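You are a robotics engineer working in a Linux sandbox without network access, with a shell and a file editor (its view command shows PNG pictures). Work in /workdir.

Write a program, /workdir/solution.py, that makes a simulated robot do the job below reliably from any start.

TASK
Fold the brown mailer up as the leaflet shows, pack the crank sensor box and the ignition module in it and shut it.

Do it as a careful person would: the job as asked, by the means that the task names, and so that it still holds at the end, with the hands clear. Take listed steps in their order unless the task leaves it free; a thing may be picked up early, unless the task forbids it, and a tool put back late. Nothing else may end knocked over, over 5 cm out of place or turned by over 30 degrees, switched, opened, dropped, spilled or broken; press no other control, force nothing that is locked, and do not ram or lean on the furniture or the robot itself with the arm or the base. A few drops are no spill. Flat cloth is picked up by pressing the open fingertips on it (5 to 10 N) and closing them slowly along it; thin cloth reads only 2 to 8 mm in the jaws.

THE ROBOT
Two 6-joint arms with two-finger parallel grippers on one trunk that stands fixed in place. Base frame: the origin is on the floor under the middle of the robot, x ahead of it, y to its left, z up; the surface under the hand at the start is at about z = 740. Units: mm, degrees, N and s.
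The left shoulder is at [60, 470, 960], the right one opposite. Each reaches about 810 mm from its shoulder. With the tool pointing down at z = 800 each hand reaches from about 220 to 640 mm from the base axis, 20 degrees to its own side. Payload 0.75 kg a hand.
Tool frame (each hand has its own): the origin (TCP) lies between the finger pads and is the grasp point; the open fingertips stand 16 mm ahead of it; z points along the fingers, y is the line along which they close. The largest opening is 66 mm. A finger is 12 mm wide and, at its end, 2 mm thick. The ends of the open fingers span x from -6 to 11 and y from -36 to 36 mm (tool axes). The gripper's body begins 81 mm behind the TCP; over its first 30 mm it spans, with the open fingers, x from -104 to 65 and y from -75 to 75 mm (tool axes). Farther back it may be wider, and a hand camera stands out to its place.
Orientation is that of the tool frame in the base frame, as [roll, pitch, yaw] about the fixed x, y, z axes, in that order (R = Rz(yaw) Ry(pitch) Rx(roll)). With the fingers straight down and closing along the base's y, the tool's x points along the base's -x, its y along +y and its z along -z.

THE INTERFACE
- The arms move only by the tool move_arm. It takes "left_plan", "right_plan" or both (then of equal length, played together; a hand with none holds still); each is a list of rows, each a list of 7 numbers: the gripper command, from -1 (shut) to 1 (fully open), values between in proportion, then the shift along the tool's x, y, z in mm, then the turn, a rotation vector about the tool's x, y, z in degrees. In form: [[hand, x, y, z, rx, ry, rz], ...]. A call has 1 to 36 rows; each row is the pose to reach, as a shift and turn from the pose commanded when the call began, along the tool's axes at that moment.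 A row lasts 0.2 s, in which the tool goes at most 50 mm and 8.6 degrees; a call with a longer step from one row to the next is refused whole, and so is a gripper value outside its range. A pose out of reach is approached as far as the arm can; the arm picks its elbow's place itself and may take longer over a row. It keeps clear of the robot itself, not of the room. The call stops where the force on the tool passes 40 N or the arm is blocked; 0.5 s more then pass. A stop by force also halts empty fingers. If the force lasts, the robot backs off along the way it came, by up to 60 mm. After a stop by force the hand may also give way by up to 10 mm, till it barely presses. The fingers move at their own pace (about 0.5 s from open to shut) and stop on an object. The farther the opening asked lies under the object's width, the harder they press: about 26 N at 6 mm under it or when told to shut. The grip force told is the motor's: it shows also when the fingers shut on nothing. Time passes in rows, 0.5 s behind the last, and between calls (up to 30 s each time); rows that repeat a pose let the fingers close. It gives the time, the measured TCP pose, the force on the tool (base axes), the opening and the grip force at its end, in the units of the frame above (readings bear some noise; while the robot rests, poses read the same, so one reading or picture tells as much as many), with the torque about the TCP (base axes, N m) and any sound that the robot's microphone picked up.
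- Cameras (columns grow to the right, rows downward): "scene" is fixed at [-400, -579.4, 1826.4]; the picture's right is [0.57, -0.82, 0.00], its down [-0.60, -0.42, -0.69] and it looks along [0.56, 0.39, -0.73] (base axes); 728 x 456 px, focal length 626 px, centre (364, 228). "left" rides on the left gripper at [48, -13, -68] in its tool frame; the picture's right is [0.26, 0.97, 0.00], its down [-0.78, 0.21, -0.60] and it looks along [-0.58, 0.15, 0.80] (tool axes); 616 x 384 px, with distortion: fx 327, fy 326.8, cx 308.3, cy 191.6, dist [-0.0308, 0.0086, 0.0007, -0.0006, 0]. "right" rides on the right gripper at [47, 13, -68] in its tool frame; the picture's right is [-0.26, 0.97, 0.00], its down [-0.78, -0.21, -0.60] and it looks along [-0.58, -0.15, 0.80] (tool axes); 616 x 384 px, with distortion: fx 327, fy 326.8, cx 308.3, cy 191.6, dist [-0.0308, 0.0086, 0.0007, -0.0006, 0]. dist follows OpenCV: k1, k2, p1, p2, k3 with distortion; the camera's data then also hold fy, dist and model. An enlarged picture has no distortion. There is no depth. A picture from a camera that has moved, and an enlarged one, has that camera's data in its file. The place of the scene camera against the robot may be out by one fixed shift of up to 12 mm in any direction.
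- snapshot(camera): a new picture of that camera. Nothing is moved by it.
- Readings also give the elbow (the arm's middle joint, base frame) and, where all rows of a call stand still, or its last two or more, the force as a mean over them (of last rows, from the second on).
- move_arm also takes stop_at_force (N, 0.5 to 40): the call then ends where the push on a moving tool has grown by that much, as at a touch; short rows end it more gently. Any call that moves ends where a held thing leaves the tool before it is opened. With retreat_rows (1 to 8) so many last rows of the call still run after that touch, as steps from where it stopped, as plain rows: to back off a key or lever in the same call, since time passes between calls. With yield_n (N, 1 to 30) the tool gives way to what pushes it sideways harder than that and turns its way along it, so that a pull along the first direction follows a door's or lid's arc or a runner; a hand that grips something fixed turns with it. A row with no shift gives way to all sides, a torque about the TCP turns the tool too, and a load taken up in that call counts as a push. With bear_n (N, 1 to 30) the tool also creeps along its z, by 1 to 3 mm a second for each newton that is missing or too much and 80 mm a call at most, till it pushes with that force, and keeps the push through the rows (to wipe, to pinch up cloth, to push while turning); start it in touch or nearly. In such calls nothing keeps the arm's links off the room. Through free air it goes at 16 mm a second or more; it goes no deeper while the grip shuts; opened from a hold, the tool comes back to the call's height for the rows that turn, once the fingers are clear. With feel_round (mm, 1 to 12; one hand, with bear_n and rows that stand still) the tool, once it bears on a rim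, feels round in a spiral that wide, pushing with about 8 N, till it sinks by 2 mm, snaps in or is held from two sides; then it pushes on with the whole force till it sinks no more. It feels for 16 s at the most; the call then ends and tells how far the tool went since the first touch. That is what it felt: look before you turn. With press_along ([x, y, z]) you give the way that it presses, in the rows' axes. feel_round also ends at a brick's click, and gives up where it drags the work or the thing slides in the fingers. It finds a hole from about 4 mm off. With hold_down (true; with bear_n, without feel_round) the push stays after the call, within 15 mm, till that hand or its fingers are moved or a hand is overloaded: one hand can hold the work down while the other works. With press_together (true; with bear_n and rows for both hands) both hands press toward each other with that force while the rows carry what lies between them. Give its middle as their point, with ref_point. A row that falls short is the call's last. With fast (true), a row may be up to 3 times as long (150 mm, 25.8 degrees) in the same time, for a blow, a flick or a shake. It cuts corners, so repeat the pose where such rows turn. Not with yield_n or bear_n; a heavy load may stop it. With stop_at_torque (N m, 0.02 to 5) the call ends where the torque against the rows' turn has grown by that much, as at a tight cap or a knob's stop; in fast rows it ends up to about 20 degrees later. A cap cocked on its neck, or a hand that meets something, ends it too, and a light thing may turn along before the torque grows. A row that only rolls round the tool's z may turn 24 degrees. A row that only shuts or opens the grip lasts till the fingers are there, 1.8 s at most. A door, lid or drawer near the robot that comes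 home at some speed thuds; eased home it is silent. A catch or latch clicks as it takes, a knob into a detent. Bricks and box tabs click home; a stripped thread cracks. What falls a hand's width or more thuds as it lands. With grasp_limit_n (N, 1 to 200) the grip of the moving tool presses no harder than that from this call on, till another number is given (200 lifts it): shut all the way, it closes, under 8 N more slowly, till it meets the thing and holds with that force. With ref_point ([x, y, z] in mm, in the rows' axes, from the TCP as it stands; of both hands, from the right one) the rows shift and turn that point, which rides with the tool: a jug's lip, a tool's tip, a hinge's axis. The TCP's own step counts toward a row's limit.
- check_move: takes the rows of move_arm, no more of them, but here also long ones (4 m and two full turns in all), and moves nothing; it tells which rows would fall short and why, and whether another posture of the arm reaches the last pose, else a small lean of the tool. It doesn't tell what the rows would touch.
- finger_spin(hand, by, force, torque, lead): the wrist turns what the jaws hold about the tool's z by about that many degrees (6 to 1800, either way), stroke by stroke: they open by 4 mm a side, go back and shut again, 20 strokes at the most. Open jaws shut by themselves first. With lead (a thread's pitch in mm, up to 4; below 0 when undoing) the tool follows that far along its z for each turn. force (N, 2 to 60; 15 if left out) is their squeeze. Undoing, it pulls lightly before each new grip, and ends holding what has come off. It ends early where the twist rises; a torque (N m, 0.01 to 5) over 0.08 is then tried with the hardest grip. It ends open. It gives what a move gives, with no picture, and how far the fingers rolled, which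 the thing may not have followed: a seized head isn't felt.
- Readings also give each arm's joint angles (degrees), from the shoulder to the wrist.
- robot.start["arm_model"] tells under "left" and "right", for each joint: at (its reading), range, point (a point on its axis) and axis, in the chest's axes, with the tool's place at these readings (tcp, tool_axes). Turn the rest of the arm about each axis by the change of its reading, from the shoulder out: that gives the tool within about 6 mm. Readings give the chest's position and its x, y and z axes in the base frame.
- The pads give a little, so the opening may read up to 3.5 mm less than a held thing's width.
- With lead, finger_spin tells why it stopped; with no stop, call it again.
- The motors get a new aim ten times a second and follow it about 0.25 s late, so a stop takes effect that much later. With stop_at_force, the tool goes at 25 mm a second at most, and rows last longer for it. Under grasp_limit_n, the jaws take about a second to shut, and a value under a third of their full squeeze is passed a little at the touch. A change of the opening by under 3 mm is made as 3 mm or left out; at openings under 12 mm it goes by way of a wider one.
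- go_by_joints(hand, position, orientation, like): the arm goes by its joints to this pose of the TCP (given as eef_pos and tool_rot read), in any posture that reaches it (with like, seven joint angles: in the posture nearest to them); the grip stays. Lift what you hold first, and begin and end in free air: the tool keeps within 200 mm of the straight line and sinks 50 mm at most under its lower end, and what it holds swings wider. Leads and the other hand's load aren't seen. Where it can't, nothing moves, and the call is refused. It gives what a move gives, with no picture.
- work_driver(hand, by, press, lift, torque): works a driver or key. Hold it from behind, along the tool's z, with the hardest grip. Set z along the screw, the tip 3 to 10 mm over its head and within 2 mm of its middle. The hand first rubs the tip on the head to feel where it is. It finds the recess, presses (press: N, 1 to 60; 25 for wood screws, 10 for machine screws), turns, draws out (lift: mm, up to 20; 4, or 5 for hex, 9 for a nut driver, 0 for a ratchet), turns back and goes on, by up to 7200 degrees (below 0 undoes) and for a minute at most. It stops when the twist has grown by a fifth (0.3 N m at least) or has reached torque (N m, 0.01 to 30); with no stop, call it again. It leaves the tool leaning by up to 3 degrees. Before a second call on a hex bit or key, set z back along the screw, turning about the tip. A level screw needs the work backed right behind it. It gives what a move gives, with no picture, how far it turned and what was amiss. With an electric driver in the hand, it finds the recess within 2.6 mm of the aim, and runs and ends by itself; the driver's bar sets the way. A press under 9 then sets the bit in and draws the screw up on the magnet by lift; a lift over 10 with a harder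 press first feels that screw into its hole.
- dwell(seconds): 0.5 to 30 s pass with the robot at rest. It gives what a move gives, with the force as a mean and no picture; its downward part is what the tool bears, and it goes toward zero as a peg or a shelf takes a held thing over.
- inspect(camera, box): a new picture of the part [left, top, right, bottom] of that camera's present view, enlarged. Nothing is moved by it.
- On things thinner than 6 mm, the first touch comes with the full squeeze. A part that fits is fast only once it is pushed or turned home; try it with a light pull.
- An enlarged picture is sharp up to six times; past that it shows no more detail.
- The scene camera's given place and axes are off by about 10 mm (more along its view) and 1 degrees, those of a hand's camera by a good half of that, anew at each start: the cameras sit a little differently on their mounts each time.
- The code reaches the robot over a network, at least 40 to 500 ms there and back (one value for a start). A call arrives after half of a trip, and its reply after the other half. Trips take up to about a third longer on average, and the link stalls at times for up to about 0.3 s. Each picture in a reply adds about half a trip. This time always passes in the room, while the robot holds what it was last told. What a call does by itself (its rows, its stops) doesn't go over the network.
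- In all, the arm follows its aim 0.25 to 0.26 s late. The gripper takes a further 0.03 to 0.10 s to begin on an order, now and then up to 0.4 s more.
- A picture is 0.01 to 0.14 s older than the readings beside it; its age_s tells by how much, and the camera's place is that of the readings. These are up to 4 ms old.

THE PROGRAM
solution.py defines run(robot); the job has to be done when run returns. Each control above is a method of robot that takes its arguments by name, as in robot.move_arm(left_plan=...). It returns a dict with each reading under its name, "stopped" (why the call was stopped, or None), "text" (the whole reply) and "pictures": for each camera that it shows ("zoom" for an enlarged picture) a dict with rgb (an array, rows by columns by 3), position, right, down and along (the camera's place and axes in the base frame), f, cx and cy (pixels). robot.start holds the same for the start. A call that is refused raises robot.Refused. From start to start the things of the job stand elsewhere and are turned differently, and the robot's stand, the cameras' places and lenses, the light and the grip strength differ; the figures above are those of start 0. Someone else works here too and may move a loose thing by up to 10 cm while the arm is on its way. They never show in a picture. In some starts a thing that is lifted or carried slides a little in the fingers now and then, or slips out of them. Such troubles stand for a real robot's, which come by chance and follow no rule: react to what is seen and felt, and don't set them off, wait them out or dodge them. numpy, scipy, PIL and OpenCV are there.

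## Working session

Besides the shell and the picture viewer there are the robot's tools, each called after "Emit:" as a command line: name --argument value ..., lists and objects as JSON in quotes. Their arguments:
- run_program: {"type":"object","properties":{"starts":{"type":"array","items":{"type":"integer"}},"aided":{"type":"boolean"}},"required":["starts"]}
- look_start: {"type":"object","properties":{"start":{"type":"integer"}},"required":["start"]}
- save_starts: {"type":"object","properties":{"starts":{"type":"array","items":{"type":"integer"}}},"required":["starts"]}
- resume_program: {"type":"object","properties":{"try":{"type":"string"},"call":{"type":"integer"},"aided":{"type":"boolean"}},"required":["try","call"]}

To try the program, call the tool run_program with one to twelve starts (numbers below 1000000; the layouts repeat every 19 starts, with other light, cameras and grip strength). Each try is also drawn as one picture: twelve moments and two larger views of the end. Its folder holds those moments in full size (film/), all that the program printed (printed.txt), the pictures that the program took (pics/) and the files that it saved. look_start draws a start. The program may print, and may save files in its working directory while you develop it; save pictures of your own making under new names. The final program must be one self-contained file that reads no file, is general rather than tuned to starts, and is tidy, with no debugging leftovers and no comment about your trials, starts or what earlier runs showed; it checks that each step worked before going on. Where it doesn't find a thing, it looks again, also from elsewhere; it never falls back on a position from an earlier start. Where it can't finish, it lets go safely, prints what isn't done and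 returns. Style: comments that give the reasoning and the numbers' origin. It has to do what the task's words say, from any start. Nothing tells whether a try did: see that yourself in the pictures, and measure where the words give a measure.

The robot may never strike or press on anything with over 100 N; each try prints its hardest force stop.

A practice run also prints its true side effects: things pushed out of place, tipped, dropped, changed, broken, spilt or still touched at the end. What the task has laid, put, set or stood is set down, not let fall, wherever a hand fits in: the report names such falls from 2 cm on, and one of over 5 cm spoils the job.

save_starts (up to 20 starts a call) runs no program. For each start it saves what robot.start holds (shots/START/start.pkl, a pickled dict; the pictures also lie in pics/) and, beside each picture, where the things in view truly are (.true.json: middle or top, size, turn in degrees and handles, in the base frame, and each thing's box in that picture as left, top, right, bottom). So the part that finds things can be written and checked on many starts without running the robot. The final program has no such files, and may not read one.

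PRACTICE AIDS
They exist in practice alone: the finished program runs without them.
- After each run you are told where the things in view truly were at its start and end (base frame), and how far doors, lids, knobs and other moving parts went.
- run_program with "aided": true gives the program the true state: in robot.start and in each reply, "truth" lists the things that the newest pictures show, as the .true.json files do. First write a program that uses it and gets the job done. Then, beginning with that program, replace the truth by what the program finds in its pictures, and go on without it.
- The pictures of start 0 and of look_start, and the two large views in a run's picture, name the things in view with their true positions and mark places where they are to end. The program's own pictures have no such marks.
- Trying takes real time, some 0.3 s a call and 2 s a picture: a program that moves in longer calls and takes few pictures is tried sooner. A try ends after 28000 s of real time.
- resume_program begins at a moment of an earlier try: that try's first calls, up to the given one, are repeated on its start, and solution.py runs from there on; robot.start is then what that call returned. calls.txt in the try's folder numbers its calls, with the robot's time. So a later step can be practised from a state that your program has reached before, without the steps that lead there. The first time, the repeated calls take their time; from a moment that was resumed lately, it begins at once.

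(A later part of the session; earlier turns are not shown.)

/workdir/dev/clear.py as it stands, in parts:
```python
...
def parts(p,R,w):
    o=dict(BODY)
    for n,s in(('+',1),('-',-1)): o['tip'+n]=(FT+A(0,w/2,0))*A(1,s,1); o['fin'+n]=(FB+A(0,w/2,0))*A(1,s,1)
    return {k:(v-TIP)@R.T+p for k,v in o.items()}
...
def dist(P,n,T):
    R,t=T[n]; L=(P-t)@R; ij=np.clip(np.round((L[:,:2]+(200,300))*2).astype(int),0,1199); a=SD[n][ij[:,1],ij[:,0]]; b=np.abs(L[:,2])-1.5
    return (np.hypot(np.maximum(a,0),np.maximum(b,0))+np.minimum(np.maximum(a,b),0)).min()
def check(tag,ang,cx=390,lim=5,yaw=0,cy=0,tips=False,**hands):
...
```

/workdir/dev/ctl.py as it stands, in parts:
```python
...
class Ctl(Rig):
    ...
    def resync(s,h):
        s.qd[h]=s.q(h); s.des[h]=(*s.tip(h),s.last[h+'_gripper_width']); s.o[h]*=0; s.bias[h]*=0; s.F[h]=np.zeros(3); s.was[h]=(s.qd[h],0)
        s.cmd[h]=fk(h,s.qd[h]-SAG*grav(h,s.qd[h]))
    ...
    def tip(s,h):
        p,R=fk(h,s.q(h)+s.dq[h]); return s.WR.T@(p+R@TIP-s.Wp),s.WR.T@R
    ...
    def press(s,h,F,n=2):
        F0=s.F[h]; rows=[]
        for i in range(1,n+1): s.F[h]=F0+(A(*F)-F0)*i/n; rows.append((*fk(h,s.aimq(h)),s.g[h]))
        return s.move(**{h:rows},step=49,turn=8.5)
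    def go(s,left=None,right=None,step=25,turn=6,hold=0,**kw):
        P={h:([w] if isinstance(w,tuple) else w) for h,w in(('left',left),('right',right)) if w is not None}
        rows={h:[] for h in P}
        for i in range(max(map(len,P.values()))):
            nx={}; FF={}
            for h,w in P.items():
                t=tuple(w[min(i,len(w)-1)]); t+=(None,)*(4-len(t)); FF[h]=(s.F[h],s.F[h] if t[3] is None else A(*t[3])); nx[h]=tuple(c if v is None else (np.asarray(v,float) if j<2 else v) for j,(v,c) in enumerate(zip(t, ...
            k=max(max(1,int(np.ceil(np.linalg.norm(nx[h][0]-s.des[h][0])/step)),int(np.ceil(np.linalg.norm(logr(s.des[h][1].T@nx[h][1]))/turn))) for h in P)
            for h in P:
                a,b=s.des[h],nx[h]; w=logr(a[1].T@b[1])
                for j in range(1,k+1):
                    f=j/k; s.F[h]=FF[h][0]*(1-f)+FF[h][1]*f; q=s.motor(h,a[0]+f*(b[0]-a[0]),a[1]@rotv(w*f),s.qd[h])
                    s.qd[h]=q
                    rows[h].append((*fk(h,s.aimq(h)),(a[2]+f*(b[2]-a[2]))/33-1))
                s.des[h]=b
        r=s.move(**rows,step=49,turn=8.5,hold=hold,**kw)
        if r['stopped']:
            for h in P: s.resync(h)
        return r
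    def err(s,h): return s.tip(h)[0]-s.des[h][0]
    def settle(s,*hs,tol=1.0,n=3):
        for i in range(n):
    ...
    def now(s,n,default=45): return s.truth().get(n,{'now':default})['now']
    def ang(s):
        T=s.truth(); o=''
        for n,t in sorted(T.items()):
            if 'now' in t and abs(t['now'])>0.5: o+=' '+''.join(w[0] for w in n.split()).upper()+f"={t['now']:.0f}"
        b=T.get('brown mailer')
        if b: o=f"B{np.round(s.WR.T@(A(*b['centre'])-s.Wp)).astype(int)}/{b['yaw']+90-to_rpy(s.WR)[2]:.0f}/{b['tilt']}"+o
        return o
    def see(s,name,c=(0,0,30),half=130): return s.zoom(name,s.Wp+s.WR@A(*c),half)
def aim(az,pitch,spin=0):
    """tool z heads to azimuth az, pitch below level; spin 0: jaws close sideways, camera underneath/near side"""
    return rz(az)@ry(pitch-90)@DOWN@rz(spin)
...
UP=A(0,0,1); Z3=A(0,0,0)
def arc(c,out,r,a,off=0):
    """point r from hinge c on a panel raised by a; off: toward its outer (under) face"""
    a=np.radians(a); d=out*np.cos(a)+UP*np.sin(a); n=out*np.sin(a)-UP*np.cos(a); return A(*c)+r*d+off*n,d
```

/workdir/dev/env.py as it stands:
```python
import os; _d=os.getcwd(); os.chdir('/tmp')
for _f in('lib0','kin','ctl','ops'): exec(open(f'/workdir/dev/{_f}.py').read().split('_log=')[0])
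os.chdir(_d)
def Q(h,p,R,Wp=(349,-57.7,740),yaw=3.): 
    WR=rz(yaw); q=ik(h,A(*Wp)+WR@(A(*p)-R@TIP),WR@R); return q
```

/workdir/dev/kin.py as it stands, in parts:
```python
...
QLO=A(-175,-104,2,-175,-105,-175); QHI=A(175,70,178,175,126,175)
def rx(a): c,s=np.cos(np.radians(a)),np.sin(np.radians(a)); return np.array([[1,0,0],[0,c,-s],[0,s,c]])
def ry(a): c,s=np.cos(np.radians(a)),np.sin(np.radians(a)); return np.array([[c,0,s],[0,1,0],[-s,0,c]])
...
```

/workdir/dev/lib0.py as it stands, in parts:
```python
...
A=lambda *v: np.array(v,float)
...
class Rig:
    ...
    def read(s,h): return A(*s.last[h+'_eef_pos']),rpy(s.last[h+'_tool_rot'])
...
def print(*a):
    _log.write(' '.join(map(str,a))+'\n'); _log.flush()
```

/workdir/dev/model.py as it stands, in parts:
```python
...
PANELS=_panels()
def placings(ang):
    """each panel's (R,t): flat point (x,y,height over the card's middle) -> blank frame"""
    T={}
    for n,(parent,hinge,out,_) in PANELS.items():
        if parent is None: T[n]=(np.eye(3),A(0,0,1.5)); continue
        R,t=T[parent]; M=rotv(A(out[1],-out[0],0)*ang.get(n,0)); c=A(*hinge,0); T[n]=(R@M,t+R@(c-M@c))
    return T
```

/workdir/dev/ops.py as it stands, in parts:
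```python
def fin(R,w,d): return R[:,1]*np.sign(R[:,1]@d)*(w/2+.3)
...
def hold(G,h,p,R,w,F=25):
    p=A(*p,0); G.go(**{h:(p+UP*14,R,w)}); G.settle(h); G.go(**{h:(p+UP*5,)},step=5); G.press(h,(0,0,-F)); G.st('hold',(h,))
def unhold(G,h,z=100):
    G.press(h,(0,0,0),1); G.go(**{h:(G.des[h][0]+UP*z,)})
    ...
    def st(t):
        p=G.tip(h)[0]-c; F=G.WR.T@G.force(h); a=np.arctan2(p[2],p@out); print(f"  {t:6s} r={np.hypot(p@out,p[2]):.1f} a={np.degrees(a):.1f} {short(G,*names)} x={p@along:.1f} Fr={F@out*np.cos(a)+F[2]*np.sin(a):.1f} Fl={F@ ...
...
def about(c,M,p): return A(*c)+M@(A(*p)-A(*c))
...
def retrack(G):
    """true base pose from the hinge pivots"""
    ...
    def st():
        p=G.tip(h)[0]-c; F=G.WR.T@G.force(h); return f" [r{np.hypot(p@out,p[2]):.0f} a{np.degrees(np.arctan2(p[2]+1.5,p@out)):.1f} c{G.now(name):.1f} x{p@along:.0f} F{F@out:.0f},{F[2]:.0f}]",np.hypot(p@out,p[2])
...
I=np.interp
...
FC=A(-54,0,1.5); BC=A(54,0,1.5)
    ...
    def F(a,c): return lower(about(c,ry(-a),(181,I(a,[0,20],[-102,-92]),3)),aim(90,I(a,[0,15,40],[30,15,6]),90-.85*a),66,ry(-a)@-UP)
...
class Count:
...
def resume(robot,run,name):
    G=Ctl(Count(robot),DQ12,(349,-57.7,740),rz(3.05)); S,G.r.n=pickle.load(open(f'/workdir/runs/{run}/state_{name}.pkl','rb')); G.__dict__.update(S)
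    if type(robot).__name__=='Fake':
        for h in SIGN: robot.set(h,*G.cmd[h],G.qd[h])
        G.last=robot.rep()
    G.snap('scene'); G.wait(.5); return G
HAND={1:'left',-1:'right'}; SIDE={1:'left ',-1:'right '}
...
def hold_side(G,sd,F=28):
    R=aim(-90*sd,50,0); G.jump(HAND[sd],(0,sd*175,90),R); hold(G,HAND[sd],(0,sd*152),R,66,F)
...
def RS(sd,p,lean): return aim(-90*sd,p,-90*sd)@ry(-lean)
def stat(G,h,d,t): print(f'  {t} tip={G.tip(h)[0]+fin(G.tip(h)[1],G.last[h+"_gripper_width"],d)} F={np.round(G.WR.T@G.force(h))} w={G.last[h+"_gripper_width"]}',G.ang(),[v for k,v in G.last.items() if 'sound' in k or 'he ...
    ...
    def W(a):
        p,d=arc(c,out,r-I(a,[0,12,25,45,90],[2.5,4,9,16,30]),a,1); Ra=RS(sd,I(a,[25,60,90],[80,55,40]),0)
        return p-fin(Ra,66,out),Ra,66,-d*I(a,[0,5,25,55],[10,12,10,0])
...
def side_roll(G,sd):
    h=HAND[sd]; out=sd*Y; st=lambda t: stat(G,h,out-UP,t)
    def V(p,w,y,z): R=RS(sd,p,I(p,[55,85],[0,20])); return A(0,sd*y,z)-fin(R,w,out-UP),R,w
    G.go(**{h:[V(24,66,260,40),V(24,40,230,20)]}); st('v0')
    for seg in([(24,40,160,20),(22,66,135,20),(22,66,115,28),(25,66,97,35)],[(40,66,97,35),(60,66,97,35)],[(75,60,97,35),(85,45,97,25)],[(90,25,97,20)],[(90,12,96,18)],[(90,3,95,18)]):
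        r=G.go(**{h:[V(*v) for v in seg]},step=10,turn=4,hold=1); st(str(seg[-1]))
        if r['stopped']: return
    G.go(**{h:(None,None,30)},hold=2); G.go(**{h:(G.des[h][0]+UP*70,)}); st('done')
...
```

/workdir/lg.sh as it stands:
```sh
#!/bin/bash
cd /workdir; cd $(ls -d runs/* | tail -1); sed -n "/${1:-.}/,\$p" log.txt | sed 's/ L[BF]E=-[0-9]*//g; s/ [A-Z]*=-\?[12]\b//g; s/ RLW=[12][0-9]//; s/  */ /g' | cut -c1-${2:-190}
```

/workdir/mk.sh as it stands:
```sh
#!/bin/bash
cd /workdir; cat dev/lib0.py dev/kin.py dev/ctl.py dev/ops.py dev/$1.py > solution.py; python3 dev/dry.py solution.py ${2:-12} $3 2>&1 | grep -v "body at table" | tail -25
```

View /workdir/start0/pics/000_scene.png

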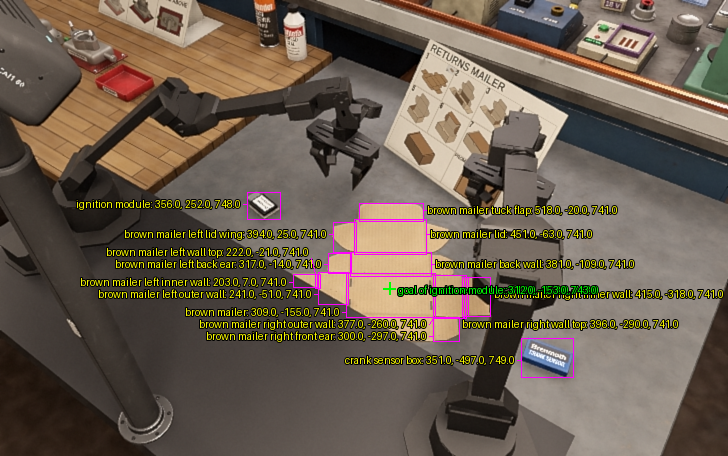

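```bash
cd /workdir
cat > /tmp/s1.py <<'E'
exec(open('/workdir/dev/clear.py').read())
from scipy.optimize import differential_evolution as de
sd=-1; out=sd*Y
def V(p,w,y,z): R=RS(sd,p,I(p,[55,85],[0,20])); return A(0,sd*y,z)-fin(R,w,out-UP),R,w
roll=[V(*v) for v in[(22,66,115,28),(25,66,97,35),(40,66,97,35),(60,66,97,35),(75,60,97,35),(85,45,97,25),(90,25,97,20),(90,9,95,18)]]
lift=[V(30,50,100,100),V(35,45,70,95)]
OT=cKDTree(np.vstack([np.vstack(list(parts(*v).values())) for v in roll+lift]))
base=dict(front=88,back=88,fearL=87,fearR=87,bearL=87,bearR=87)
states=[dict(base,outerR=90,topR=a,innerR=b,outerL=90,topL=90,innerL=90) for a,b in((30,30),(45,45),(65,65))]
Ts=[placings(s) for s in states]
def score(v,show=False):
    p=A(v[0],v[1],4); R=aim(v[2],v[3],v[4]); W=parts(p,R,6)
    q=Q('left',p,R,(405,0,740),0)
    if q is None: return 100
    m={'q':min((q-QLO).min(),(QHI-q).min(),abs(q[4])-10)}
    P=np.vstack([W[k][::3] for k in W if k[:3]!='tip'])
    for n in PANELS:
        if n=='base': continue
        m[n]=min(dist(P,n,T) for T in (Ts if n in('innerR','topR') else Ts[:1]))
    m['hand']=OT.query(P)[0].min()-5
    m['lever']=(70-v[1])*.7
    m['stand']=np.maximum(P[:,0]+405-180,P[:,2]-93).min()-15
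    if show: print(np.round(v),q,{k:round(x) for k,x in m.items() if x<25})
    return -min(m.values())
for b in((-200,-90),(-90,0),(0,90),(90,200)):
    r=de(score,[(-35,35),(-10,60),(-120,40),(40,88),b],popsize=8,maxiter=35,seed=1,polish=False); score(r.x,True)
E
time python3 /tmp/s1.py
```

```text
[ -13.   13.  -76.   61. -165.] [ 48.9  43.3  90.1  33.4  23.9 109.3] {'q': 14, 'front': 4, 'lid': 5, 'fearL': 13, 'bearL': 18, 'wingL': 5, 'outerL': 16, 'topL': 11, 'innerL': 10, 'hand': 5}
[ 11.  52.   8.  70. -85.] [ 56.5  48.   76.4 -24.4  49.3 164.9] {'q': 10, 'front': 11, 'lid': 9, 'fearL': 12, 'bearL': 18, 'wingL': 15, 'outerL': 14, 'topL': 8, 'innerL': 7, 'innerR': 12, 'hand': 7, 'lever': 13}
[  5.  22. -54.  70.  89.] [ 52.   45.4  81.7   1.2  32.9 -91.4] {'q': 23, 'front': 5, 'back': 22, 'lid': 5, 'fearL': 11, 'bearL': 11, 'wingL': 11, 'outerL': 8, 'topL': 6, 'innerL': 6, 'hand': 6}
[  6.  24. -50.  71.  93.] [ 52.4  45.4  81.7  -1.3  33.6 -90. ] {'q': 24, 'front': 5, 'back': 23, 'lid': 6, 'fearL': 12, 'bearL': 13, 'wingL': 12, 'outerL': 10, 'topL': 6, 'innerL': 6, 'hand': 6}
real	4m3.856s
user	4m3.568s
sys	0m0.336s
```

```bash
cd /workdir; cat >> dev/ops.py <<'E'

def overbend(G,h,P,c,out,top=147.5):
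    n=arc(Z3,out,0,150,1)[0]
    for F in(5,9,13,17,21,25):
        G.go(**{h:(*P(146),-n*F)},hold=1); p=G.tip(h)[0]-c; a=np.degrees(np.arctan2(p[2],p@out))+3; print(f'   F{F} a={a:.1f}',G.ang())
        if a>top: break
    G.wait(8)
def backwall(G):
    h='right'
    def P(a,y=None,r=None):
        R=aim(I(a,[50,100,130,145],[90,105,110,125]),I(a,[50,100,145],[12,25,60]),35)
        return (about(BC,ry(-a),(54+(r or I(a,[110,130],[118,54])),y or I(a,[95,115,125,142],[-90,-75,-50,0]),-1)),R,0)
    a=G.now('back wall')-10; G.jump(h,A(60,-200,130),P(a)[1]); G.go(right=[P(a,-170),P(a)])
    G.go(right=[P(b) for b in np.r_[np.linspace(a,110,8),np.linspace(114,142,9)]],step=15); G.st('bw2',(h,))
    overbend(G,h,P,BC,X); G.st('bw3',(h,))
    G.go(right=[(*P(b,y,54),Z3) for b,y in zip(np.linspace(140,90,8),np.linspace(-1,-70,8))]+[P(74,-75,60),P(68,-170,75)],step=15); G.st('bw rest',(h,))
def frontwall(G):
    h='right'
    def P(a): return arc(FC,-X,I(a,[50,100],[50,53]),a,I(a,[36,70,100],[11,6,2]))[0],aim(0,I(a,[40,90,148],[78,55,58]),0),50
    R=P(30)[1]; G.jump(h,(-110,-170,130),R); G.go(right=[((-122,0,110),R,50),((-122,0,20),)])
    G.go(right=[P(a) for a in np.linspace(36,140,14)],step=15); G.st('fw2',(h,))
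    overbend(G,h,P,FC,-X); G.st('fw3',(h,))
    G.go(right=[(*P(b),Z3) for b in np.linspace(140,75,9)]+[((-85,0,70),),((-85,-170,120),)],step=15); G.st('fw rest',(h,))
def earpt(sx,sd,e,z,off,r=34):
    s,c=np.sin(np.radians(e)),np.cos(np.radians(e)); return A(sx*(54-r*s+off*c),sd*(89.8+r*c+off*s),z)
def ears(G,sd,dbg=None):
    h=HAND[sd]; R=aim(-90*sd,35,0); G.jump(h,(-60,sd*190,80),R)
    for sx in(-1,1):
        def P1(e): w=I(e,[-40,10,60],[60,40,20]); return earpt(sx,sd,e,14,I(e,[-40,0,60],[6,4,2]),I(e,[-40,0],[40,36]))-fin(R,w,sx*X),R,w
        def P2(e): p=earpt(sx,sd,e,18,2.5); w=min(48,abs(p[0]-sx*54)+I(e,[90,125,158],[14,11,3])); return p-fin(R,w,-sx*X),R,w
        if dbg:
            for e in(-40,0,45,100): dbg(sx,1,e,P1(e))
            for e in(90,125,158): dbg(sx,2,e,P2(e))
            continue
        p=P1(-40)[0]; G.go(**{h:[(A(p[0],sd*160,20),R,60)]}); G.settle(h); G.go(**{h:[(p,)]+[P1(e) for e in np.arange(-20,101,15)]},step=10); G.st('ear1',(h,))
        p=P2(90)[0]; G.go(**{h:[(P1(100)[0]+Y*sd*50,),(p+Y*sd*48,R,48)]},step=15); G.st('ear1 rest',(h,))
        G.go(**{h:[P2(e) for e in(90,105,120,135,148,158)]},step=10); G.wait(4); G.st('ear2',(h,))
        G.go(**{h:[P2(e) for e in(140,120,100,85)]+[(P2(80)[0]+Y*sd*70,)]},step=15); G.st('ear rest',(h,))
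    G.go(**{h:(A(0,sd*175,90),)})
def VS(sd,p,w,y,z,lean=0): R=RS(sd,p,lean); return A(0,sd*y,z)-fin(R,w,sd*Y-UP),R,w
def liftpt(a,t): a,t=np.radians([a,a+t]); return 93.3+66*np.cos(a)+37*np.cos(t)+2*np.sin(t),1.5+66*np.sin(a)+37*np.sin(t)-2*np.cos(t)
def side_lift(G,sd):
    h=HAND[sd]; out=sd*Y; R=RS(sd,80,0); c=A(0,sd*93.3,1.5); low=fin(R,66,out); st=lambda t: stat(G,h,out-UP,t)
    r=130; G.jump(h,c+out*(r+9)+UP*80-low,R); G.go(**{h:(c+out*(r+9)+UP*8-low,R,66)}); G.settle(h)
    G.go(**{h:[(c+out*(r+5)-UP-low,),(None,None,None,-2*UP),(c+out*(r-2)-UP-low,),(None,None,None,-out*10-2*UP)]},step=3); st('edge')
    def W(a):
        p,d=arc(c,out,r-I(a,[0,12,25,45,90],[2.5,4,9,16,30]),a,1)
        return p-low,R,66,-d*I(a,[0,5,25,55],[10,12,10,0])
    for seg in(np.arange(1,16,1),np.arange(17,32,2)): G.go(**{h:[W(a) for a in seg]}); st(f'a{seg[-1]}')
    G.wait(2); G.go(**{h:[VS(sd,75,66,235,60)+(Z3,),VS(sd,30,66,245,25),VS(sd,30,66,240,8)]}); G.settle(h); st('curl')
    G.go(**{h:[VS(sd,30,66,232,5),VS(sd,30,50,196,5)]},step=12); st('under')
    L=lambda a: VS(sd,30,45,*liftpt(a,I(a,[0,15,85,94],[23,38,38,46])))
    for seg in((0,5,10,20,30,40),(50,60,70,80,88,94)): G.go(**{h:[L(a) for a in seg]},step=15); st(f'L{seg[-1]}')
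    G.wait(6); G.go(**{h:[L(a) for a in(85,70,55,45)]+[VS(sd,30,45,230,70)]},step=15); st('rest')
def hold_floor(G,sd):
    h=HAND[sd]; R=rx(-10*sd)@aim(0,80,180); p=A(-4,sd*44,3); G.jump(h,(-60,sd*190,130),R); G.go(**{h:[(p-R[:,2]*110,R,20),(p-R[:,2]*60,)]}); hold(G,h,p[:2],R,20,22)
def leave_floor(G,sd):
    h=HAND[sd]; G.press(h,(0,0,0),1); p,R,w=G.des[h]; G.go(**{h:[(p-R[:,2]*110,),((-60,sd*190,130),)]})
E
cat > dev/e21.py <<'E'
def run(robot):
    G=resume(robot,'032_start12','placed')
    hold_side(G,1); backwall(G); retrack(G); frontwall(G); retrack(G); G.mark('walls'); ears(G,-1); retrack(G); G.mark('earsR')
    unhold(G,'left',60); hold_side(G,-1); ears(G,1); unhold(G,'right',60); retrack(G); G.mark('ears')
    hold_floor(G,1); side_lift(G,-1); leave_floor(G,1); hold_side(G,1); retrack(G); G.mark('liftR'); side_roll(G,-1); G.mark('rollR'); G.see('end',(0,0,80),200)
E
cat > /tmp/c1.py <<'E'
exec(open('/workdir/dev/clear.py').read())
class Gx:
    def jump(s,*a): pass
    def go(s,**k): pass
for sd in(-1,1):
    def dbg(sx,ph,e,P):
        n=('f' if sx<0 else 'b')+'ear'+('L' if sd>0 else 'R'); ang=dict(front=88,back=86); ang['fear'+n[-1]]=87; ang[n]=max(e,-13)
        check(f'{n} {ph} {e}',ang,cx=405,**{HAND[sd]:P})
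    ears(Gx(),sd,dbg)
b=dict(front=88,back=88,fearL=87,fearR=87,bearL=87,bearR=87)
R=rx(-10)@aim(0,80,180)
for a in(0,40,94): check(f'lift{a}',dict(b,outerR=min(a,92),topR=22,innerR=20),cx=405,lim=8,left=(A(-4,44,4),R,20),right=VS(-1,30,45,*liftpt(a,46)))
check('under',dict(b,topR=15,innerR=8),cx=405,right=VS(-1,30,66,232,5))
E
python3 /tmp/c1.py; ./mk.sh e21
```

```text
fearR 1 -40 
fearR 1 0  r.fin+/fearR 4
fearR 1 45 
fearR 1 100 
fearR 2 90 
fearR 2 125 
fearR 2 158  r.fin+/front 3 r.fin+/fearR 4
bearR 1 -40 
bearR 1 0  r.fin-/bearR 2
bearR 1 45 
bearR 1 100 
bearR 2 90 
bearR 2 125  r.block/wingR -1
bearR 2 158  r.rail/wingR 4 r.block/wingR -1 r.fin-/back 1 r.fin-/lid 4 r.fin-/bearR 2 r.fin-/wingR 1
fearL 1 -40 
fearL 1 0  l.fin-/fearL 4
fearL 1 45 
fearL 1 100 
fearL 2 90 
fearL 2 125 
fearL 2 158  l.fin-/front 3 l.fin-/fearL 4
bearL 1 -40 
bearL 1 0  l.fin+/bearL 2
bearL 1 45 
bearL 1 100 
bearL 2 90 
bearL 2 125  l.block/wingL -1
bearL 2 158  l.rail/wingL 4 l.block/wingL -1 l.fin+/back 1 l.fin+/lid 4 l.fin+/bearL 2 l.fin+/wingL 1
lift0  l.fin-/fearL -1 l.fin-/bearL 5 r.fin-/innerR 6
lift40  l.fin-/fearL -1 l.fin-/bearL 5
lift94  l.fin-/fearL -1 l.fin-/bearL 5 HANDS rail 29
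under  fin-/table 8
dry ok 97 calls 223 s
```

```bash
cd /workdir; python3 - <<'E'
s=open('dev/ops.py').read()
s=s.replace("def P2(e): p=earpt(sx,sd,e,18,2.5); w=min(48,abs(p[0]-sx*54)+I(e,[90,125,158],[14,11,3])); return p-fin(R,w,-sx*X),R,w","def P2(e): p=earpt(sx,sd,e,23,2.5); w=min(48,abs(p[0]-sx*54)+I(e,[90,125,158],[14,11,3])); return p-fin(R2,w,-sx*X),R2,w")
s=s.replace("h=HAND[sd]; R=aim(-90*sd,35,0); G.jump(h,(-60,sd*190,80),R)","h=HAND[sd]; R=aim(-90*sd,35,0); R2=aim(-90*sd,27,0); G.jump(h,(-60,sd*190,80),R)")
s=s.replace("(p+Y*sd*48,R,48)]","(p+Y*sd*48,R2,48)]")
s=s.replace("R=rx(-10*sd)@aim(0,80,180); p=A(-4,sd*44,3); G.jump(h,(-60,sd*190,130),R); G.go(**{h:[(p-R[:,2]*110,R,20),(p-R[:,2]*60,)]}); hold(G,h,p[:2],R,20,22)","R=rx(-6*sd)@aim(0,80,180); p=A(-4,sd*38,3); G.jump(h,(-60,sd*190,130),R); G.go(**{h:[(p-R[:,2]*110,R,0),(p-R[:,2]*60,)]}); hold(G,h,p[:2],R,0,22)")
open('dev/ops.py','w').write(s)
s=open('/tmp/c1.py').read().replace("rx(-10)","rx(-6)").replace("A(-4,44,4),R,20","A(-4,38,4),R,0")
open('/tmp/c1.py','w').write(s)
E
python3 /tmp/c1.py | grep -v '^[fb]ear. . -\?[0-9]* $'; ./mk.sh e21
```

```text
fearR 1 0  r.fin+/fearR 4
fearR 2 158  r.fin+/front 3 r.fin+/fearR 3
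bearR 1 0  r.fin-/bearR 2
bearR 2 158  r.block/wingR -0 r.fin-/back 1 r.fin-/bearR 2 r.fin-/wingR 1
fearL 1 0  l.fin-/fearL 4
fearL 2 158  l.fin-/front 3 l.fin-/fearL 3
bearL 1 0  l.fin+/bearL 2
bearL 2 158  l.block/wingL -0 l.fin+/back 1 l.fin+/bearL 2 l.fin+/wingL 1
lift0  r.fin-/innerR 6
lift40 
lift94  HANDS rail 15
under  fin-/table 8
!! call 79: hands near (np.float64(15.0), (np.int64(67), np.int64(23)))
dry ok 97 calls 223 s
```

Emit:
resume_program --try "032_start12" --call 64 --aided true

```text
start 12: the program ran to its end; ended at 344 s after 105 calls; force stops 0; side effects: pk box right side is still touched; pk box right inner is still touched; pk box left side is still touched; pk box left roll is still touched; picture: runs/035_start12/film.png
truly, at the start (base frame, mm): brown mailer middle [349.0, -58.0, 741.0], turned -87.0 degrees; crank sensor box middle [336.0, -364.0, 749.0], turned 153.0 degrees; brown mailer inside top [353.0, -57.0, 743.0], turned -87.0 degrees; ignition module middle [399.0, 300.0, 748.0], turned -128.0 degrees; brown mailer left wall top middle [340.0, 102.0, 742.0], turned to -0.0 degrees (shut 90.0, open 0.0); brown mailer left outer wall middle [342.0, 67.0, 742.0], turned to -0.0 degrees (shut 90.0, open 0.0); brown mailer left inner wall middle [338.0, 136.0, 742.0], turned to -0.0 degrees (shut 90.0, open 0.0); brown mailer left front ear middle [259.0, 51.0, 742.0], turned to -0.0 degrees (shut 90.0, open 0.0); brown mailer left back ear middle [427.0, 60.0, 741.0], turned to 0.0 degrees (shut 90.0, open 0.0); brown mailer front wall middle [264.0, -62.0, 741.0], turned to 0.0 degrees (shut 90.0, open 0.0); brown mailer back wall middle [434.0, -53.0, 741.0], turned to -0.0 degrees (shut 90.0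, open 0.0); brown mailer left lid wing middle [513.0, 57.0, 741.0], turned to 0.0 degrees (shut 90.0, open 0.0); brown mailer right inner wall middle [359.0, -252.0, 741.0], turned to -0.0 degrees (shut 90.0, open 0.0); brown mailer right wall top middle [358.0, -217.0, 741.0], turned to -0.0 degrees (shut 90.0, open 0.0); brown mailer right outer wall middle [356.0, -183.0, 741.0], turned to -0.0 degrees (shut 90.0, open 0.0); brown mailer right front ear middle [271.0, -176.0, 741.0], turned to -0.0 degrees (shut 90.0, open 0.0)
truly, at the end (base frame, mm): brown mailer middle [421.0, -3.0, 741.0], turned -90.0 degrees; brown mailer inside top [425.0, -3.0, 743.0], turned -90.0 degrees; ignition module middle [403.0, 303.0, 748.0], turned -128.0 degrees; brown mailer right inner wall middle [420.0, -79.0, 779.0], turned to 101.9 degrees (shut 90.0, open 0.0); brown mailer right outer wall middle [420.0, -96.0, 773.0], turned to 91.2 degrees (shut 90.0, open 0.0); brown mailer left wall top middle [422.0, 157.0, 742.0], turned to 0.3 degrees (shut 90.0, open 0.0); brown mailer right wall top middle [420.0, -92.0, 806.0], turned to 57.0 degrees (shut 90.0, open 0.0); brown mailer right front ear middle [383.0, -91.0, 776.0], turned to 94.5 degrees (shut 90.0, open 0.0); brown mailer left inner wall middle [423.0, 191.0, 742.0], turned to 0.1 degrees (shut 90.0, open 0.0); brown mailer left outer wall middle [422.0, 122.0, 741.0], turned to -0.0 degrees (shut 90.0, open 0.0); brown mailer right back ear middle [457.0, -91.0, 776.0], turned to 94.5 degrees (shut 90.0, open 0.0); brown mailer left front ear middle [385.0, 88.0, 776.0], turned to 87.1 degrees (shut 90.0, open 0.0); brown mailer left back ear middle [493.0, 107.0, 769.0], turned to -27.9 degrees (shut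 90.0, open 0.0); brown mailer front wall middle [360.0, -3.0, 772.0], turned to 78.0 degrees (shut 90.0, open 0.0); brown mailer back wall middle [481.0, -4.0, 772.0], turned to 78.1 degrees (shut 90.0, open 0.0); brown mailer right lid wing middle [491.0, -108.0, 856.0], turned to 16.9 degrees (shut 90.0, open 0.0)
truly, parts that move: brown mailer left wall top turns from 90 (shut) to 0 (open) degrees: -0 at the start, -0.1 to 1.1 on the way, 0.3 at the end; brown mailer left outer wall turns from 90 (shut) to 0 (open) degrees: -0 at the start, -0.1 to 0.7 on the way, -0 at the end; brown mailer left inner wall turns from 90 (shut) to 0 (open) degrees: -0 at the start, -0 to 0.1 on the way, 0.1 at the end; brown mailer left front ear turns from 90 (shut) to 0 (open) degrees: -0 at the start, -26.5 to 158.6 on the way, 87.1 at the end; brown mailer left back ear turns from 90 (shut) to 0 (open) degrees: 0 at the start, -72.5 to 0.1 on the way, -27.9 at the end; brown mailer front wall turns from 90 (shut) to 0 (open) degrees: 0 at the start, 0 to 147.6 on the way, 78 at the end; brown mailer back wall turns from 90 (shut) to 0 (open) degrees: -0 at the start, -0 to 160.8 on the way, 78.1 at the end; brown mailer left lid wing turns from 90 (shut) to 0 (open) degrees: 0 at the start, 0 to 0.1 on the way, 0.1 at the end
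```

```bash
cd /workdir; ./lg.sh
```

```text
hold t=116 | L [ 1.8 151.4 6.1] e=[ 1.8 -0.6 1.1] F=[ 2. -4. 28.] w=66 B[ 0 -1 2]/-0/0 BW=51
bw2 t=127 | R [22.9 -6.9 42.7] e=[ 9.9 -6.9 6. ] F=[-4. -6. 2.] w=0 B[-1 -1 1]/-0/0 BW=132 FW=25
 F5 a=136.3 B[-1 -1 1]/-0/0 BW=137 FW=25
 F9 a=139.2 B[-1 -1 1]/-0/0 BW=140 FW=25 RBE=-6
 F13 a=142.4 B[-1 -1 1]/-0/0 BW=143 FW=25 RBE=-12
 F17 a=144.8 B[-1 -1 1]/-0/0 BW=145 FW=25 RBE=-18
 F21 a=147.6 B[-1 -1 1]/-0/0 BW=148 FW=25 RBE=-24
bw3 t=141 | R [ 5.3 -6.4 21.5] e=[ -5.4 -6.4 -12.3] F=[10. 3. 9.] w=0 B[-2 -1 1]/-1/0 BW=161 FW=25 RBE=-72
bw rest t=146 | R [ 84.9 -170.6 67.8] e=[ 0.5 -0.6 -2.3] F=[ 5. 1. -2.] w=0 B[-2 -1 2]/-1/0 BW=96 FW=25 RBE=-36
 retrack [-2.1 -0.5 0. ] -1.2
fw2 t=155 | R [-24.5 7.2 37.9] e=[-9.8 7.2 0.8] F=[-4. -4. 2.] w=50 B[1 0 2]/1/0 BW=96 FW=132 RBE=-36
 F5 a=138.6 B[1 0 1]/1/0 BW=96 FW=138 RBE=-36 RFE=-3
 F9 a=140.9 B[1 0 1]/1/0 BW=96 FW=140 RBE=-36 RFE=-7
 F13 a=142.9 B[1 0 1]/1/0 BW=96 FW=142 RBE=-36 RFE=-10
 F17 a=144.0 B[1 0 1]/1/0 BW=96 FW=143 RBE=-36 RFE=-13
 F21 a=146.1 B[1 0 1]/1/0 BW=96 FW=145 RBE=-36 RFE=-17
 F25 a=148.0 B[1 0 1]/1/0 BW=96 FW=146 RBE=-36 RFE=-20
fw3 t=170 | R [-15.5 6. 27.2] e=[-4.3 6. -5.6] F=[-3. 7. 12.] w=48 B[1 0 1]/1/0 BW=96 FW=148 RBE=-36 RFE=-26
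fw rest t=175 | R [ -84.8 -168.7 120.4] e=[0.2 1.3 0.4] F=[ 1. 3. -1.] w=50 B[1 0 2]/1/0 BW=96 FW=88 RFE=-12
 retrack [1.2 0.2 0. ] 0.6
MARK walls 91
ear1 t=184 | R [ -5.7 -86.8 14.9] e=[ 2.2 -1.3 0.9] F=[-3. -2. 1.] w=19 B[-1 0 2]/0/0 BW=96 FW=86 RBE=-36 RFE=99
ear1 rest t=187 | R [ -44.9 -140.6 22.8] e=[-0.6 -0.3 -0.2] F=[ 2. 0. -3.] w=48 B[-1 0 2]/0/0 FW=86 RBE=-36 RFE=50
ear2 t=194 | R [-47.9 -59.8 22.5] e=[ 0.4 -0.6 -0.5] F=[-3. -2. 2.] w=16 B[0 0 2]/0/0 BW=96 FW=90 RBE=-36 RFE=156
ear rest t=196 | R [ -44.2 -168.2 22.8] e=[ 0.6 -0. -0.2] F=[ 2. 2. -3.] w=48 B[0 0 2]/0/0 BW=96 RBE=-36 RFE=90
ear1 t=202 | R [ 10.3 -87.4 13.8] e=[ 2.4 -1.9 -0.2] F=[-3. -3. 2.] w=19 B[-1 0 2]/-1/0 BW=91 FW=85 RBE=98 RFE=90
ear1 rest t=204 | R [ 45.4 -140.6 24.1] e=[ 1.1 -0.3 1.1] F=[-2. -1. 2.] w=48 B[-1 0 2]/-1/0 BW=91 RBE=50 RFE=90
ear2 t=211 | R [ 49.4 -60.3 24.7] e=[ 1.1 -1.1 1.7] F=[-3. -2. 2.] w=18 B[-1 0 2]/-1/0 BW=83 RBE=155 RFE=90
ear rest t=214 | R [ 44.9 -169. 21.9] e=[ 0.1 -0.8 -1.1] F=[ 3. 1. -4.] w=47 B[-1 0 2]/-1/0 FW=85 RBE=89 RFE=90
 retrack [-0.8 0.2 0. ] -0.3
MARK earsR 105
hold t=222 | R [ 0.2 -151.8 6.1] e=[0.2 0.2 1.1] F=[ 2. 1. 26.] w=65 B[0 1 2]/-0/0 FW=85 RBE=89 RFE=90
ear1 t=233 | L [-5.1 87.2 12.4] e=[ 2.8 1.7 -1.6] F=[-2. 3. 3.] w=19 B[1 1 2]/-0/0 FW=87 LFE=101 RBE=89 RFE=90
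ear1 rest t=235 | L [-42.6 140.3 20.8] e=[ 1.7 -0. -2.2] F=[ 0. -1. 1.] w=48 B[1 1 2]/-0/0 FW=86 LFE=50 RBE=89 RFE=90
ear2 t=242 | L [-48.2 57.9 21.2] e=[ 0.1 -1.3 -1.8] F=[-1. 2. 2.] w=18 B[1 1 2]/-0/0 BW=83 FW=84 LFE=159 RBE=89 RFE=90
ear rest t=244 | L [-44. 167.2 21. ] e=[ 0.8 -1. -2. ] F=[ 2. -1. -2.] w=47 B[1 1 2]/-0/0 FW=83 LFE=89 RBE=89 RFE=90
ear1 t=253 | L [ 8. 86.6 14.4] e=[0.1 1. 0.4] F=[-2. 2. 2.] w=19 B[1 0 2]/-0/0 BW=83 LFE=98 RBE=89 RFE=90
ear1 rest t=255 | L [ 44.9 141. 24.2] e=[0.6 0.7 1.2] F=[-3. 2. 2.] w=48 B[1 0 2]/-0/0 BW=83 LFE=89 RBE=89 RFE=90
ear2 t=262 | L [49.2 60.2 23.3] e=[0.9 1. 0.3] F=[-3. 2. 2.] w=18 B[ 6 -2 2]/-2/0 BW=77 LFE=89 RBE=89 RFE=90
ear rest t=265 | L [ 47.1 168.8 22.2] e=[ 2.3 0.6 -0.8] F=[ 2. -1. -3.] w=47 B[10 -3 2]/-3/0 FW=78 LFE=87 RBE=89 RFE=90
 retrack [ 9.7 -2.5 0. ] -3.3
MARK ears 131
hold t=280 | L [-2.2 38.1 3.5] e=[ 1.8 0.1 -1.5] F=[ 2. -0. 24.] w=0 B[0 0 1]/-0/0 BW=77 FW=78 LFE=87 RBE=89 RFE=90
 edge tip=[ -0.5 -222.1 0.8] F=[ -1. -10. -0.] w=66.0 B[0 0 1]/-0/0 BW=77 FW=78 LFE=87 RBE=89 RFE=90 
 a15 tip=[ -0.5 -214.4 32.1] F=[-1. -8. 0.] w=66.0 B[0 1 1]/-0/0 BW=77 FW=78 LFE=87 RBE=89 RFE=90 RIW=15 RWT=15 
 a31 tip=[ -8.2 -184.6 59.2] F=[ 1. -1. -2.] w=65.6 B[0 1 1]/-0/0 BW=77 FW=78 LFE=87 RBE=89 RFE=90 RIW=13 
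 curl tip=[ 0.3 -239. 7.4] F=[1. 1. 1.] w=65.6 B[0 1 1]/-0/0 BW=77 FW=78 LFE=87 RBE=89 RFE=90 RIW=13 
 under tip=[ -1. -194.8 5.3] F=[-3. -2. 1.] w=49.8 B[0 1 1]/-0/0 BW=77 FW=78 LFE=87 RBE=89 RFE=90 RIW=14 
 L40 tip=[ 0. -153.9 77.3] F=[-0. -1. -3.] w=44.8 B[0 1 1]/-0/0 BW=77 FW=78 LFE=87 RBE=89 RFE=90 RIW=24 ROW=41 RWT=8 
 L94 tip=[ 0.2 -62.9 93.1] F=[-4. -4. 2.] w=44.8 B[0 1 1]/-0/0 BW=77 FW=78 LFE=87 RBE=106 RFE=107 RIW=32 ROW=94 RWT=13 
 rest tip=[ 0.4 -228.4 71.4] F=[ 2. 1. -1.] w=44.8 B[0 1 1]/-0/0 BW=77 FW=78 LFE=87 RBE=89 RFE=90 RIW=15 ROW=52 
hold t=330 | L [ 0. 151.4 5.9] e=[ 0. -0.6 0.9] F=[ 0. -1. 31.] w=66 B[0 0 2]/-0/0 FW=78 LFE=87 RBE=89 RFE=90 RIW=15 ROW=52
 retrack [0.2 0.1 0. ] 0.3
MARK liftR 163
 v0 tip=[ -2.4 -227.5 20.2] F=[-1. -1. 2.] w=40.0 B[0 0 2]/-0/0 FW=78 LFE=87 RBE=89 RFE=90 RIW=15 ROW=52 
 (25, 66, 97, 35) tip=[ 0.8 -99.6 32.4] F=[-2. -3. -2.] w=66.0 B[0 1 4]/-0/1 BW=78 FW=78 LFE=87 RBE=106 RFE=106 RIW=25 ROW=94 RWT=10 
 (60, 66, 97, 35) tip=[ 2. -96.7 37.9] F=[-1. -4. 3.] w=66.0 B[0 0 2]/-0/0 BW=78 FW=78 LFE=87 RBE=108 RFE=107 RIW=35 ROW=94 RWT=50 
 (85, 45, 97, 25) tip=[ -0.3 -92.3 29. ] F=[-2. -2. 3.] w=44.8 B[0 0 2]/-0/0 BW=78 FW=78 LFE=87 RBE=100 RFE=100 RIW=71 ROW=92 RWT=64 
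 STOP stopped in row 3 (right hand): the held thing left the tool; the commanded pose is now the measured one
 (90, 25, 97, 20) tip=[ 1.1 -91.7 28.6] F=[-2. -2. 3.] w=24.0 B[1 1 1]/-0/0 BW=78 FW=78 LFE=87 RBE=95 RFE=95 RIW=101 ROW=91 RWT=57 
MARK rollR 168
```

View /workdir/runs/035_start12/end.png

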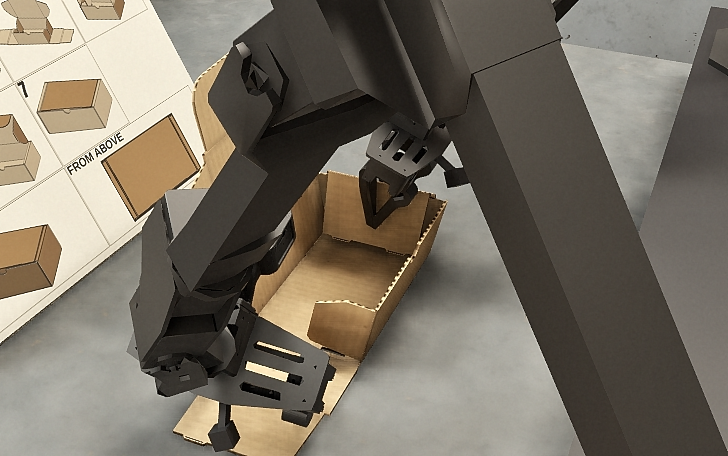

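```bash
cd /workdir
python3 - <<'E'
s=open('dev/ctl.py').read()
s=s.replace("""        if r['stopped']:
            for h in P: s.resync(h)
        return r""","""        if r['stopped']:
            goal={h:(*s.des[h],s.F[h]) for h in P}
            for h in P: s.resync(h)
            if 'held thing' in r['stopped'] and again: return s.go(**goal,step=step,turn=turn,hold=hold,again=again-1,**kw)
        return r""").replace("def go(s,left=None,right=None,step=25,turn=6,hold=0,**kw):","def go(s,left=None,right=None,step=25,turn=6,hold=0,again=2,**kw):")
open('dev/ctl.py','w').write(s)
E
cat > dev/e22.py <<'E'
def run(robot):
    G=resume(robot,'035_start12','rollR'); sd=-1
    h=HAND[sd]; out=sd*Y; st=lambda t: (stat(G,h,out-UP,t),print('      ',G.last[h+'_gripper_force'],[l for l in G.last['text'].split('\n') if 'click' in l or 'sound' in l or 'hear' in l]))
    for v in((90,18,97,18),(90,12,96,16),(90,7,95,14),(90,0,95,14)):
        G.go(**{h:VS(sd,*v,20)},step=10,hold=2); st(str(v))
    for F in(8,16,24):
        G.press(h,(0,0,-F)); G.wait(.5); st(f'F{F}')
    G.press(h,(0,0,0)); G.go(**{h:(None,None,30)},hold=2); st('open'); G.go(**{h:(G.des[h][0]+UP*70,)}); st('done'); G.see('end',(0,-60,40),100)
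E
./mk.sh e22
```

```text
dry ok 16 calls 15 s
```

Emit:
resume_program --try "035_start12" --call 168 --aided true

```text
start 12: the program ran to its end; ended at 361 s after 17 calls; force stops 0; side effects: pk box right inner is still touched; pk box left inner is still touched; picture: runs/036_start12/film.png
truly, at the start (base frame, mm): brown mailer middle [349.0, -58.0, 741.0], turned -87.0 degrees; crank sensor box middle [336.0, -364.0, 749.0], turned 153.0 degrees; brown mailer inside top [353.0, -57.0, 743.0], turned -87.0 degrees; ignition module middle [399.0, 300.0, 748.0], turned -128.0 degrees; brown mailer left wall top middle [340.0, 102.0, 742.0], turned to -0.0 degrees (shut 90.0, open 0.0); brown mailer left outer wall middle [342.0, 67.0, 742.0], turned to -0.0 degrees (shut 90.0, open 0.0); brown mailer left inner wall middle [338.0, 136.0, 742.0], turned to -0.0 degrees (shut 90.0, open 0.0); brown mailer left front ear middle [259.0, 51.0, 742.0], turned to -0.0 degrees (shut 90.0, open 0.0); brown mailer left back ear middle [427.0, 60.0, 741.0], turned to 0.0 degrees (shut 90.0, open 0.0); brown mailer front wall middle [264.0, -62.0, 741.0], turned to 0.0 degrees (shut 90.0, open 0.0); brown mailer back wall middle [434.0, -53.0, 741.0], turned to -0.0 degrees (shut 90.0, open 0.0); brown mailer left lid wing middle [513.0, 57.0, 741.0], turned to 0.0 degrees (shut 90.0, open 0.0); brown mailer right inner wall middle [359.0, -252.0, 741.0], turned to -0.0 degrees (shut 90.0, open 0.0); brown mailer right wall top middle [358.0, -217.0, 741.0], turned to -0.0 degrees (shut 90.0, open 0.0); brown mailer right outer wall middle [356.0, -183.0, 741.0], turned to -0.0 degrees (shut 90.0, open 0.0); brown mailer right front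 ear middle [271.0, -176.0, 741.0], turned to -0.0 degrees (shut 90.0, open 0.0)
truly, at the end (base frame, mm): brown mailer middle [417.0, -17.0, 742.0], turned -91.0 degrees; brown mailer inside top [421.0, -17.0, 743.0], turned -91.0 degrees; ignition module middle [403.0, 303.0, 748.0], turned -128.0 degrees; brown mailer left wall top middle [420.0, 143.0, 741.0], turned to 0.1 degrees (shut 90.0, open 0.0); brown mailer right inner wall middle [416.0, -112.0, 809.0], turned to 75.3 degrees (shut 90.0, open 0.0); brown mailer left inner wall middle [420.0, 177.0, 742.0], turned to 0.0 degrees (shut 90.0, open 0.0); brown mailer left outer wall middle [419.0, 108.0, 742.0], turned to -0.2 degrees (shut 90.0, open 0.0); brown mailer right wall top middle [416.0, -142.0, 799.0], turned to 32.6 degrees (shut 90.0, open 0.0); brown mailer right front ear middle [380.0, -108.0, 775.0], turned to 86.9 degrees (shut 90.0, open 0.0); brown mailer right back ear middle [452.0, -109.0, 775.0], turned to 86.9 degrees (shut 90.0, open 0.0); brown mailer right outer wall middle [416.0, -126.0, 769.0], turned to 59.6 degrees (shut 90.0, open 0.0); brown mailer right lid wing middle [483.0, -122.0, 857.0], turned to 16.9 degrees (shut 90.0, open 0.0); brown mailer left front ear middle [383.0, 75.0, 775.0], turned to 87.1 degrees (shut 90.0, open 0.0); brown mailer left back ear middle [489.0, 93.0, 769.0], turned to -28.0 degrees (shut 90.0, open 0.0); brown mailer lid middle [491.0, -18.0, 855.0], turned to 0.1 degrees (shut 90.0, open 0.0); brown mailer back wall middle [477.0, -18.0, 773.0], turned to 80.3 degrees (shut 90.0, open 0.0)
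truly, parts that move: brown mailer left wall top turns from 90 (shut) to 0 (open) degrees: -0 at the start, -0.1 to 3.6 on the way, 0.1 at the end; brown mailer left outer wall turns from 90 (shut) to 0 (open) degrees: -0 at the start, -2.8 to 1.5 on the way, -0.2 at the end; brown mailer left inner wall turns from 90 (shut) to 0 (open) degrees: -0 at the start, -0 to 3.8 on the way, 0 at the end; brown mailer left front ear turns from 90 (shut) to 0 (open) degrees: -0 at the start, -26.5 to 158.6 on the way, 87.1 at the end; brown mailer left back ear turns from 90 (shut) to 0 (open) degrees: 0 at the start, -72.5 to 0.1 on the way, -28 at the end; brown mailer front wall turns from 90 (shut) to 0 (open) degrees: 0 at the start, 0 to 147.6 on the way, 80.3 at the end; brown mailer back wall turns from 90 (shut) to 0 (open) degrees: -0 at the start, -0 to 160.8 on the way, 80.3 at the end; brown mailer left lid wing turns from 90 (shut) to 0 (open) degrees: 0 at the start, 0 to 0.1 on the way, 0.1 at the end
```

```bash
cd /workdir; ./lg.sh
```

```text
 (90, 18, 97, 18) tip=[ 2.9 -92.1 25.2] F=[ 0. 2. 10.] w=19.0 B[2 1 1]/1/0 BW=78 FW=78 LFE=87 RBE=91 RFE=91 RIW=110 ROW=90 RWT=56 
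 6.3 []
 (90, 12, 96, 16) tip=[ 3.1 -92. 24. ] F=[-1. 1. 12.] w=14.4 B[2 1 1]/1/0 BW=79 FW=79 LFE=87 RBE=89 RFE=89 RIW=114 ROW=90 RWT=58 
 11.6 []
 (90, 7, 95, 14) tip=[ 2.9 -91.4 23.1] F=[-2. -1. 14.] w=9.6 B[2 2 1]/1/0 BW=79 FW=79 LFE=87 RBE=90 RFE=90 RIW=121 ROW=90 RWT=57 
 12.0 []
 (90, 0, 95, 14) tip=[ 2.9 -91.7 23.1] F=[4. 7. 5.] w=8.0 B[2 2 3]/1/1 BW=80 FW=80 LFE=87 LOW=-3 RBE=90 RFE=90 RIW=122 ROW=90 RWT=58 
 27.6 []
 F8 tip=[ 3. -92. 23.] F=[-2. 2. 18.] w=8.0 B[2 1 3]/1/1 BW=80 FW=80 LFE=87 LOW=-3 RBE=90 RFE=90 RIW=121 ROW=90 RWT=59 
 28.1 []
 F16 tip=[ 3. -92. 23.] F=[ 2. 4. 21.] w=8.0 B[2 1 3]/1/1 BW=80 FW=80 LFE=87 LOW=-3 RBE=90 RFE=90 RIW=120 ROW=90 RWT=60 
 27.0 []
 F24 tip=[ 3. -92.1 22.9] F=[ 2. 3. 26.] w=8.0 B[2 1 3]/1/1 BW=80 FW=80 LFE=87 RBE=90 RFE=90 RIW=119 ROW=90 RWT=60 
 27.6 []
 open tip=[ 2.8 -103. 22.5] F=[-2. -1. 0.] w=30.2 B[2 1 2]/1/0 BW=80 FW=80 LFE=87 RBE=90 RFE=89 RIW=114 ROW=90 RWT=52 
 0.2 []
 done tip=[ -1.3 -109.1 78.3] F=[-0. 1. -4.] w=30.4 B[ -3 -11 25]/-0/9 BW=80 FW=80 LFE=87 LIW=4 LWT=4 RBE=89 RFE=89 RIW=110 ROW=89 RWT=47 
 0.6 []
```

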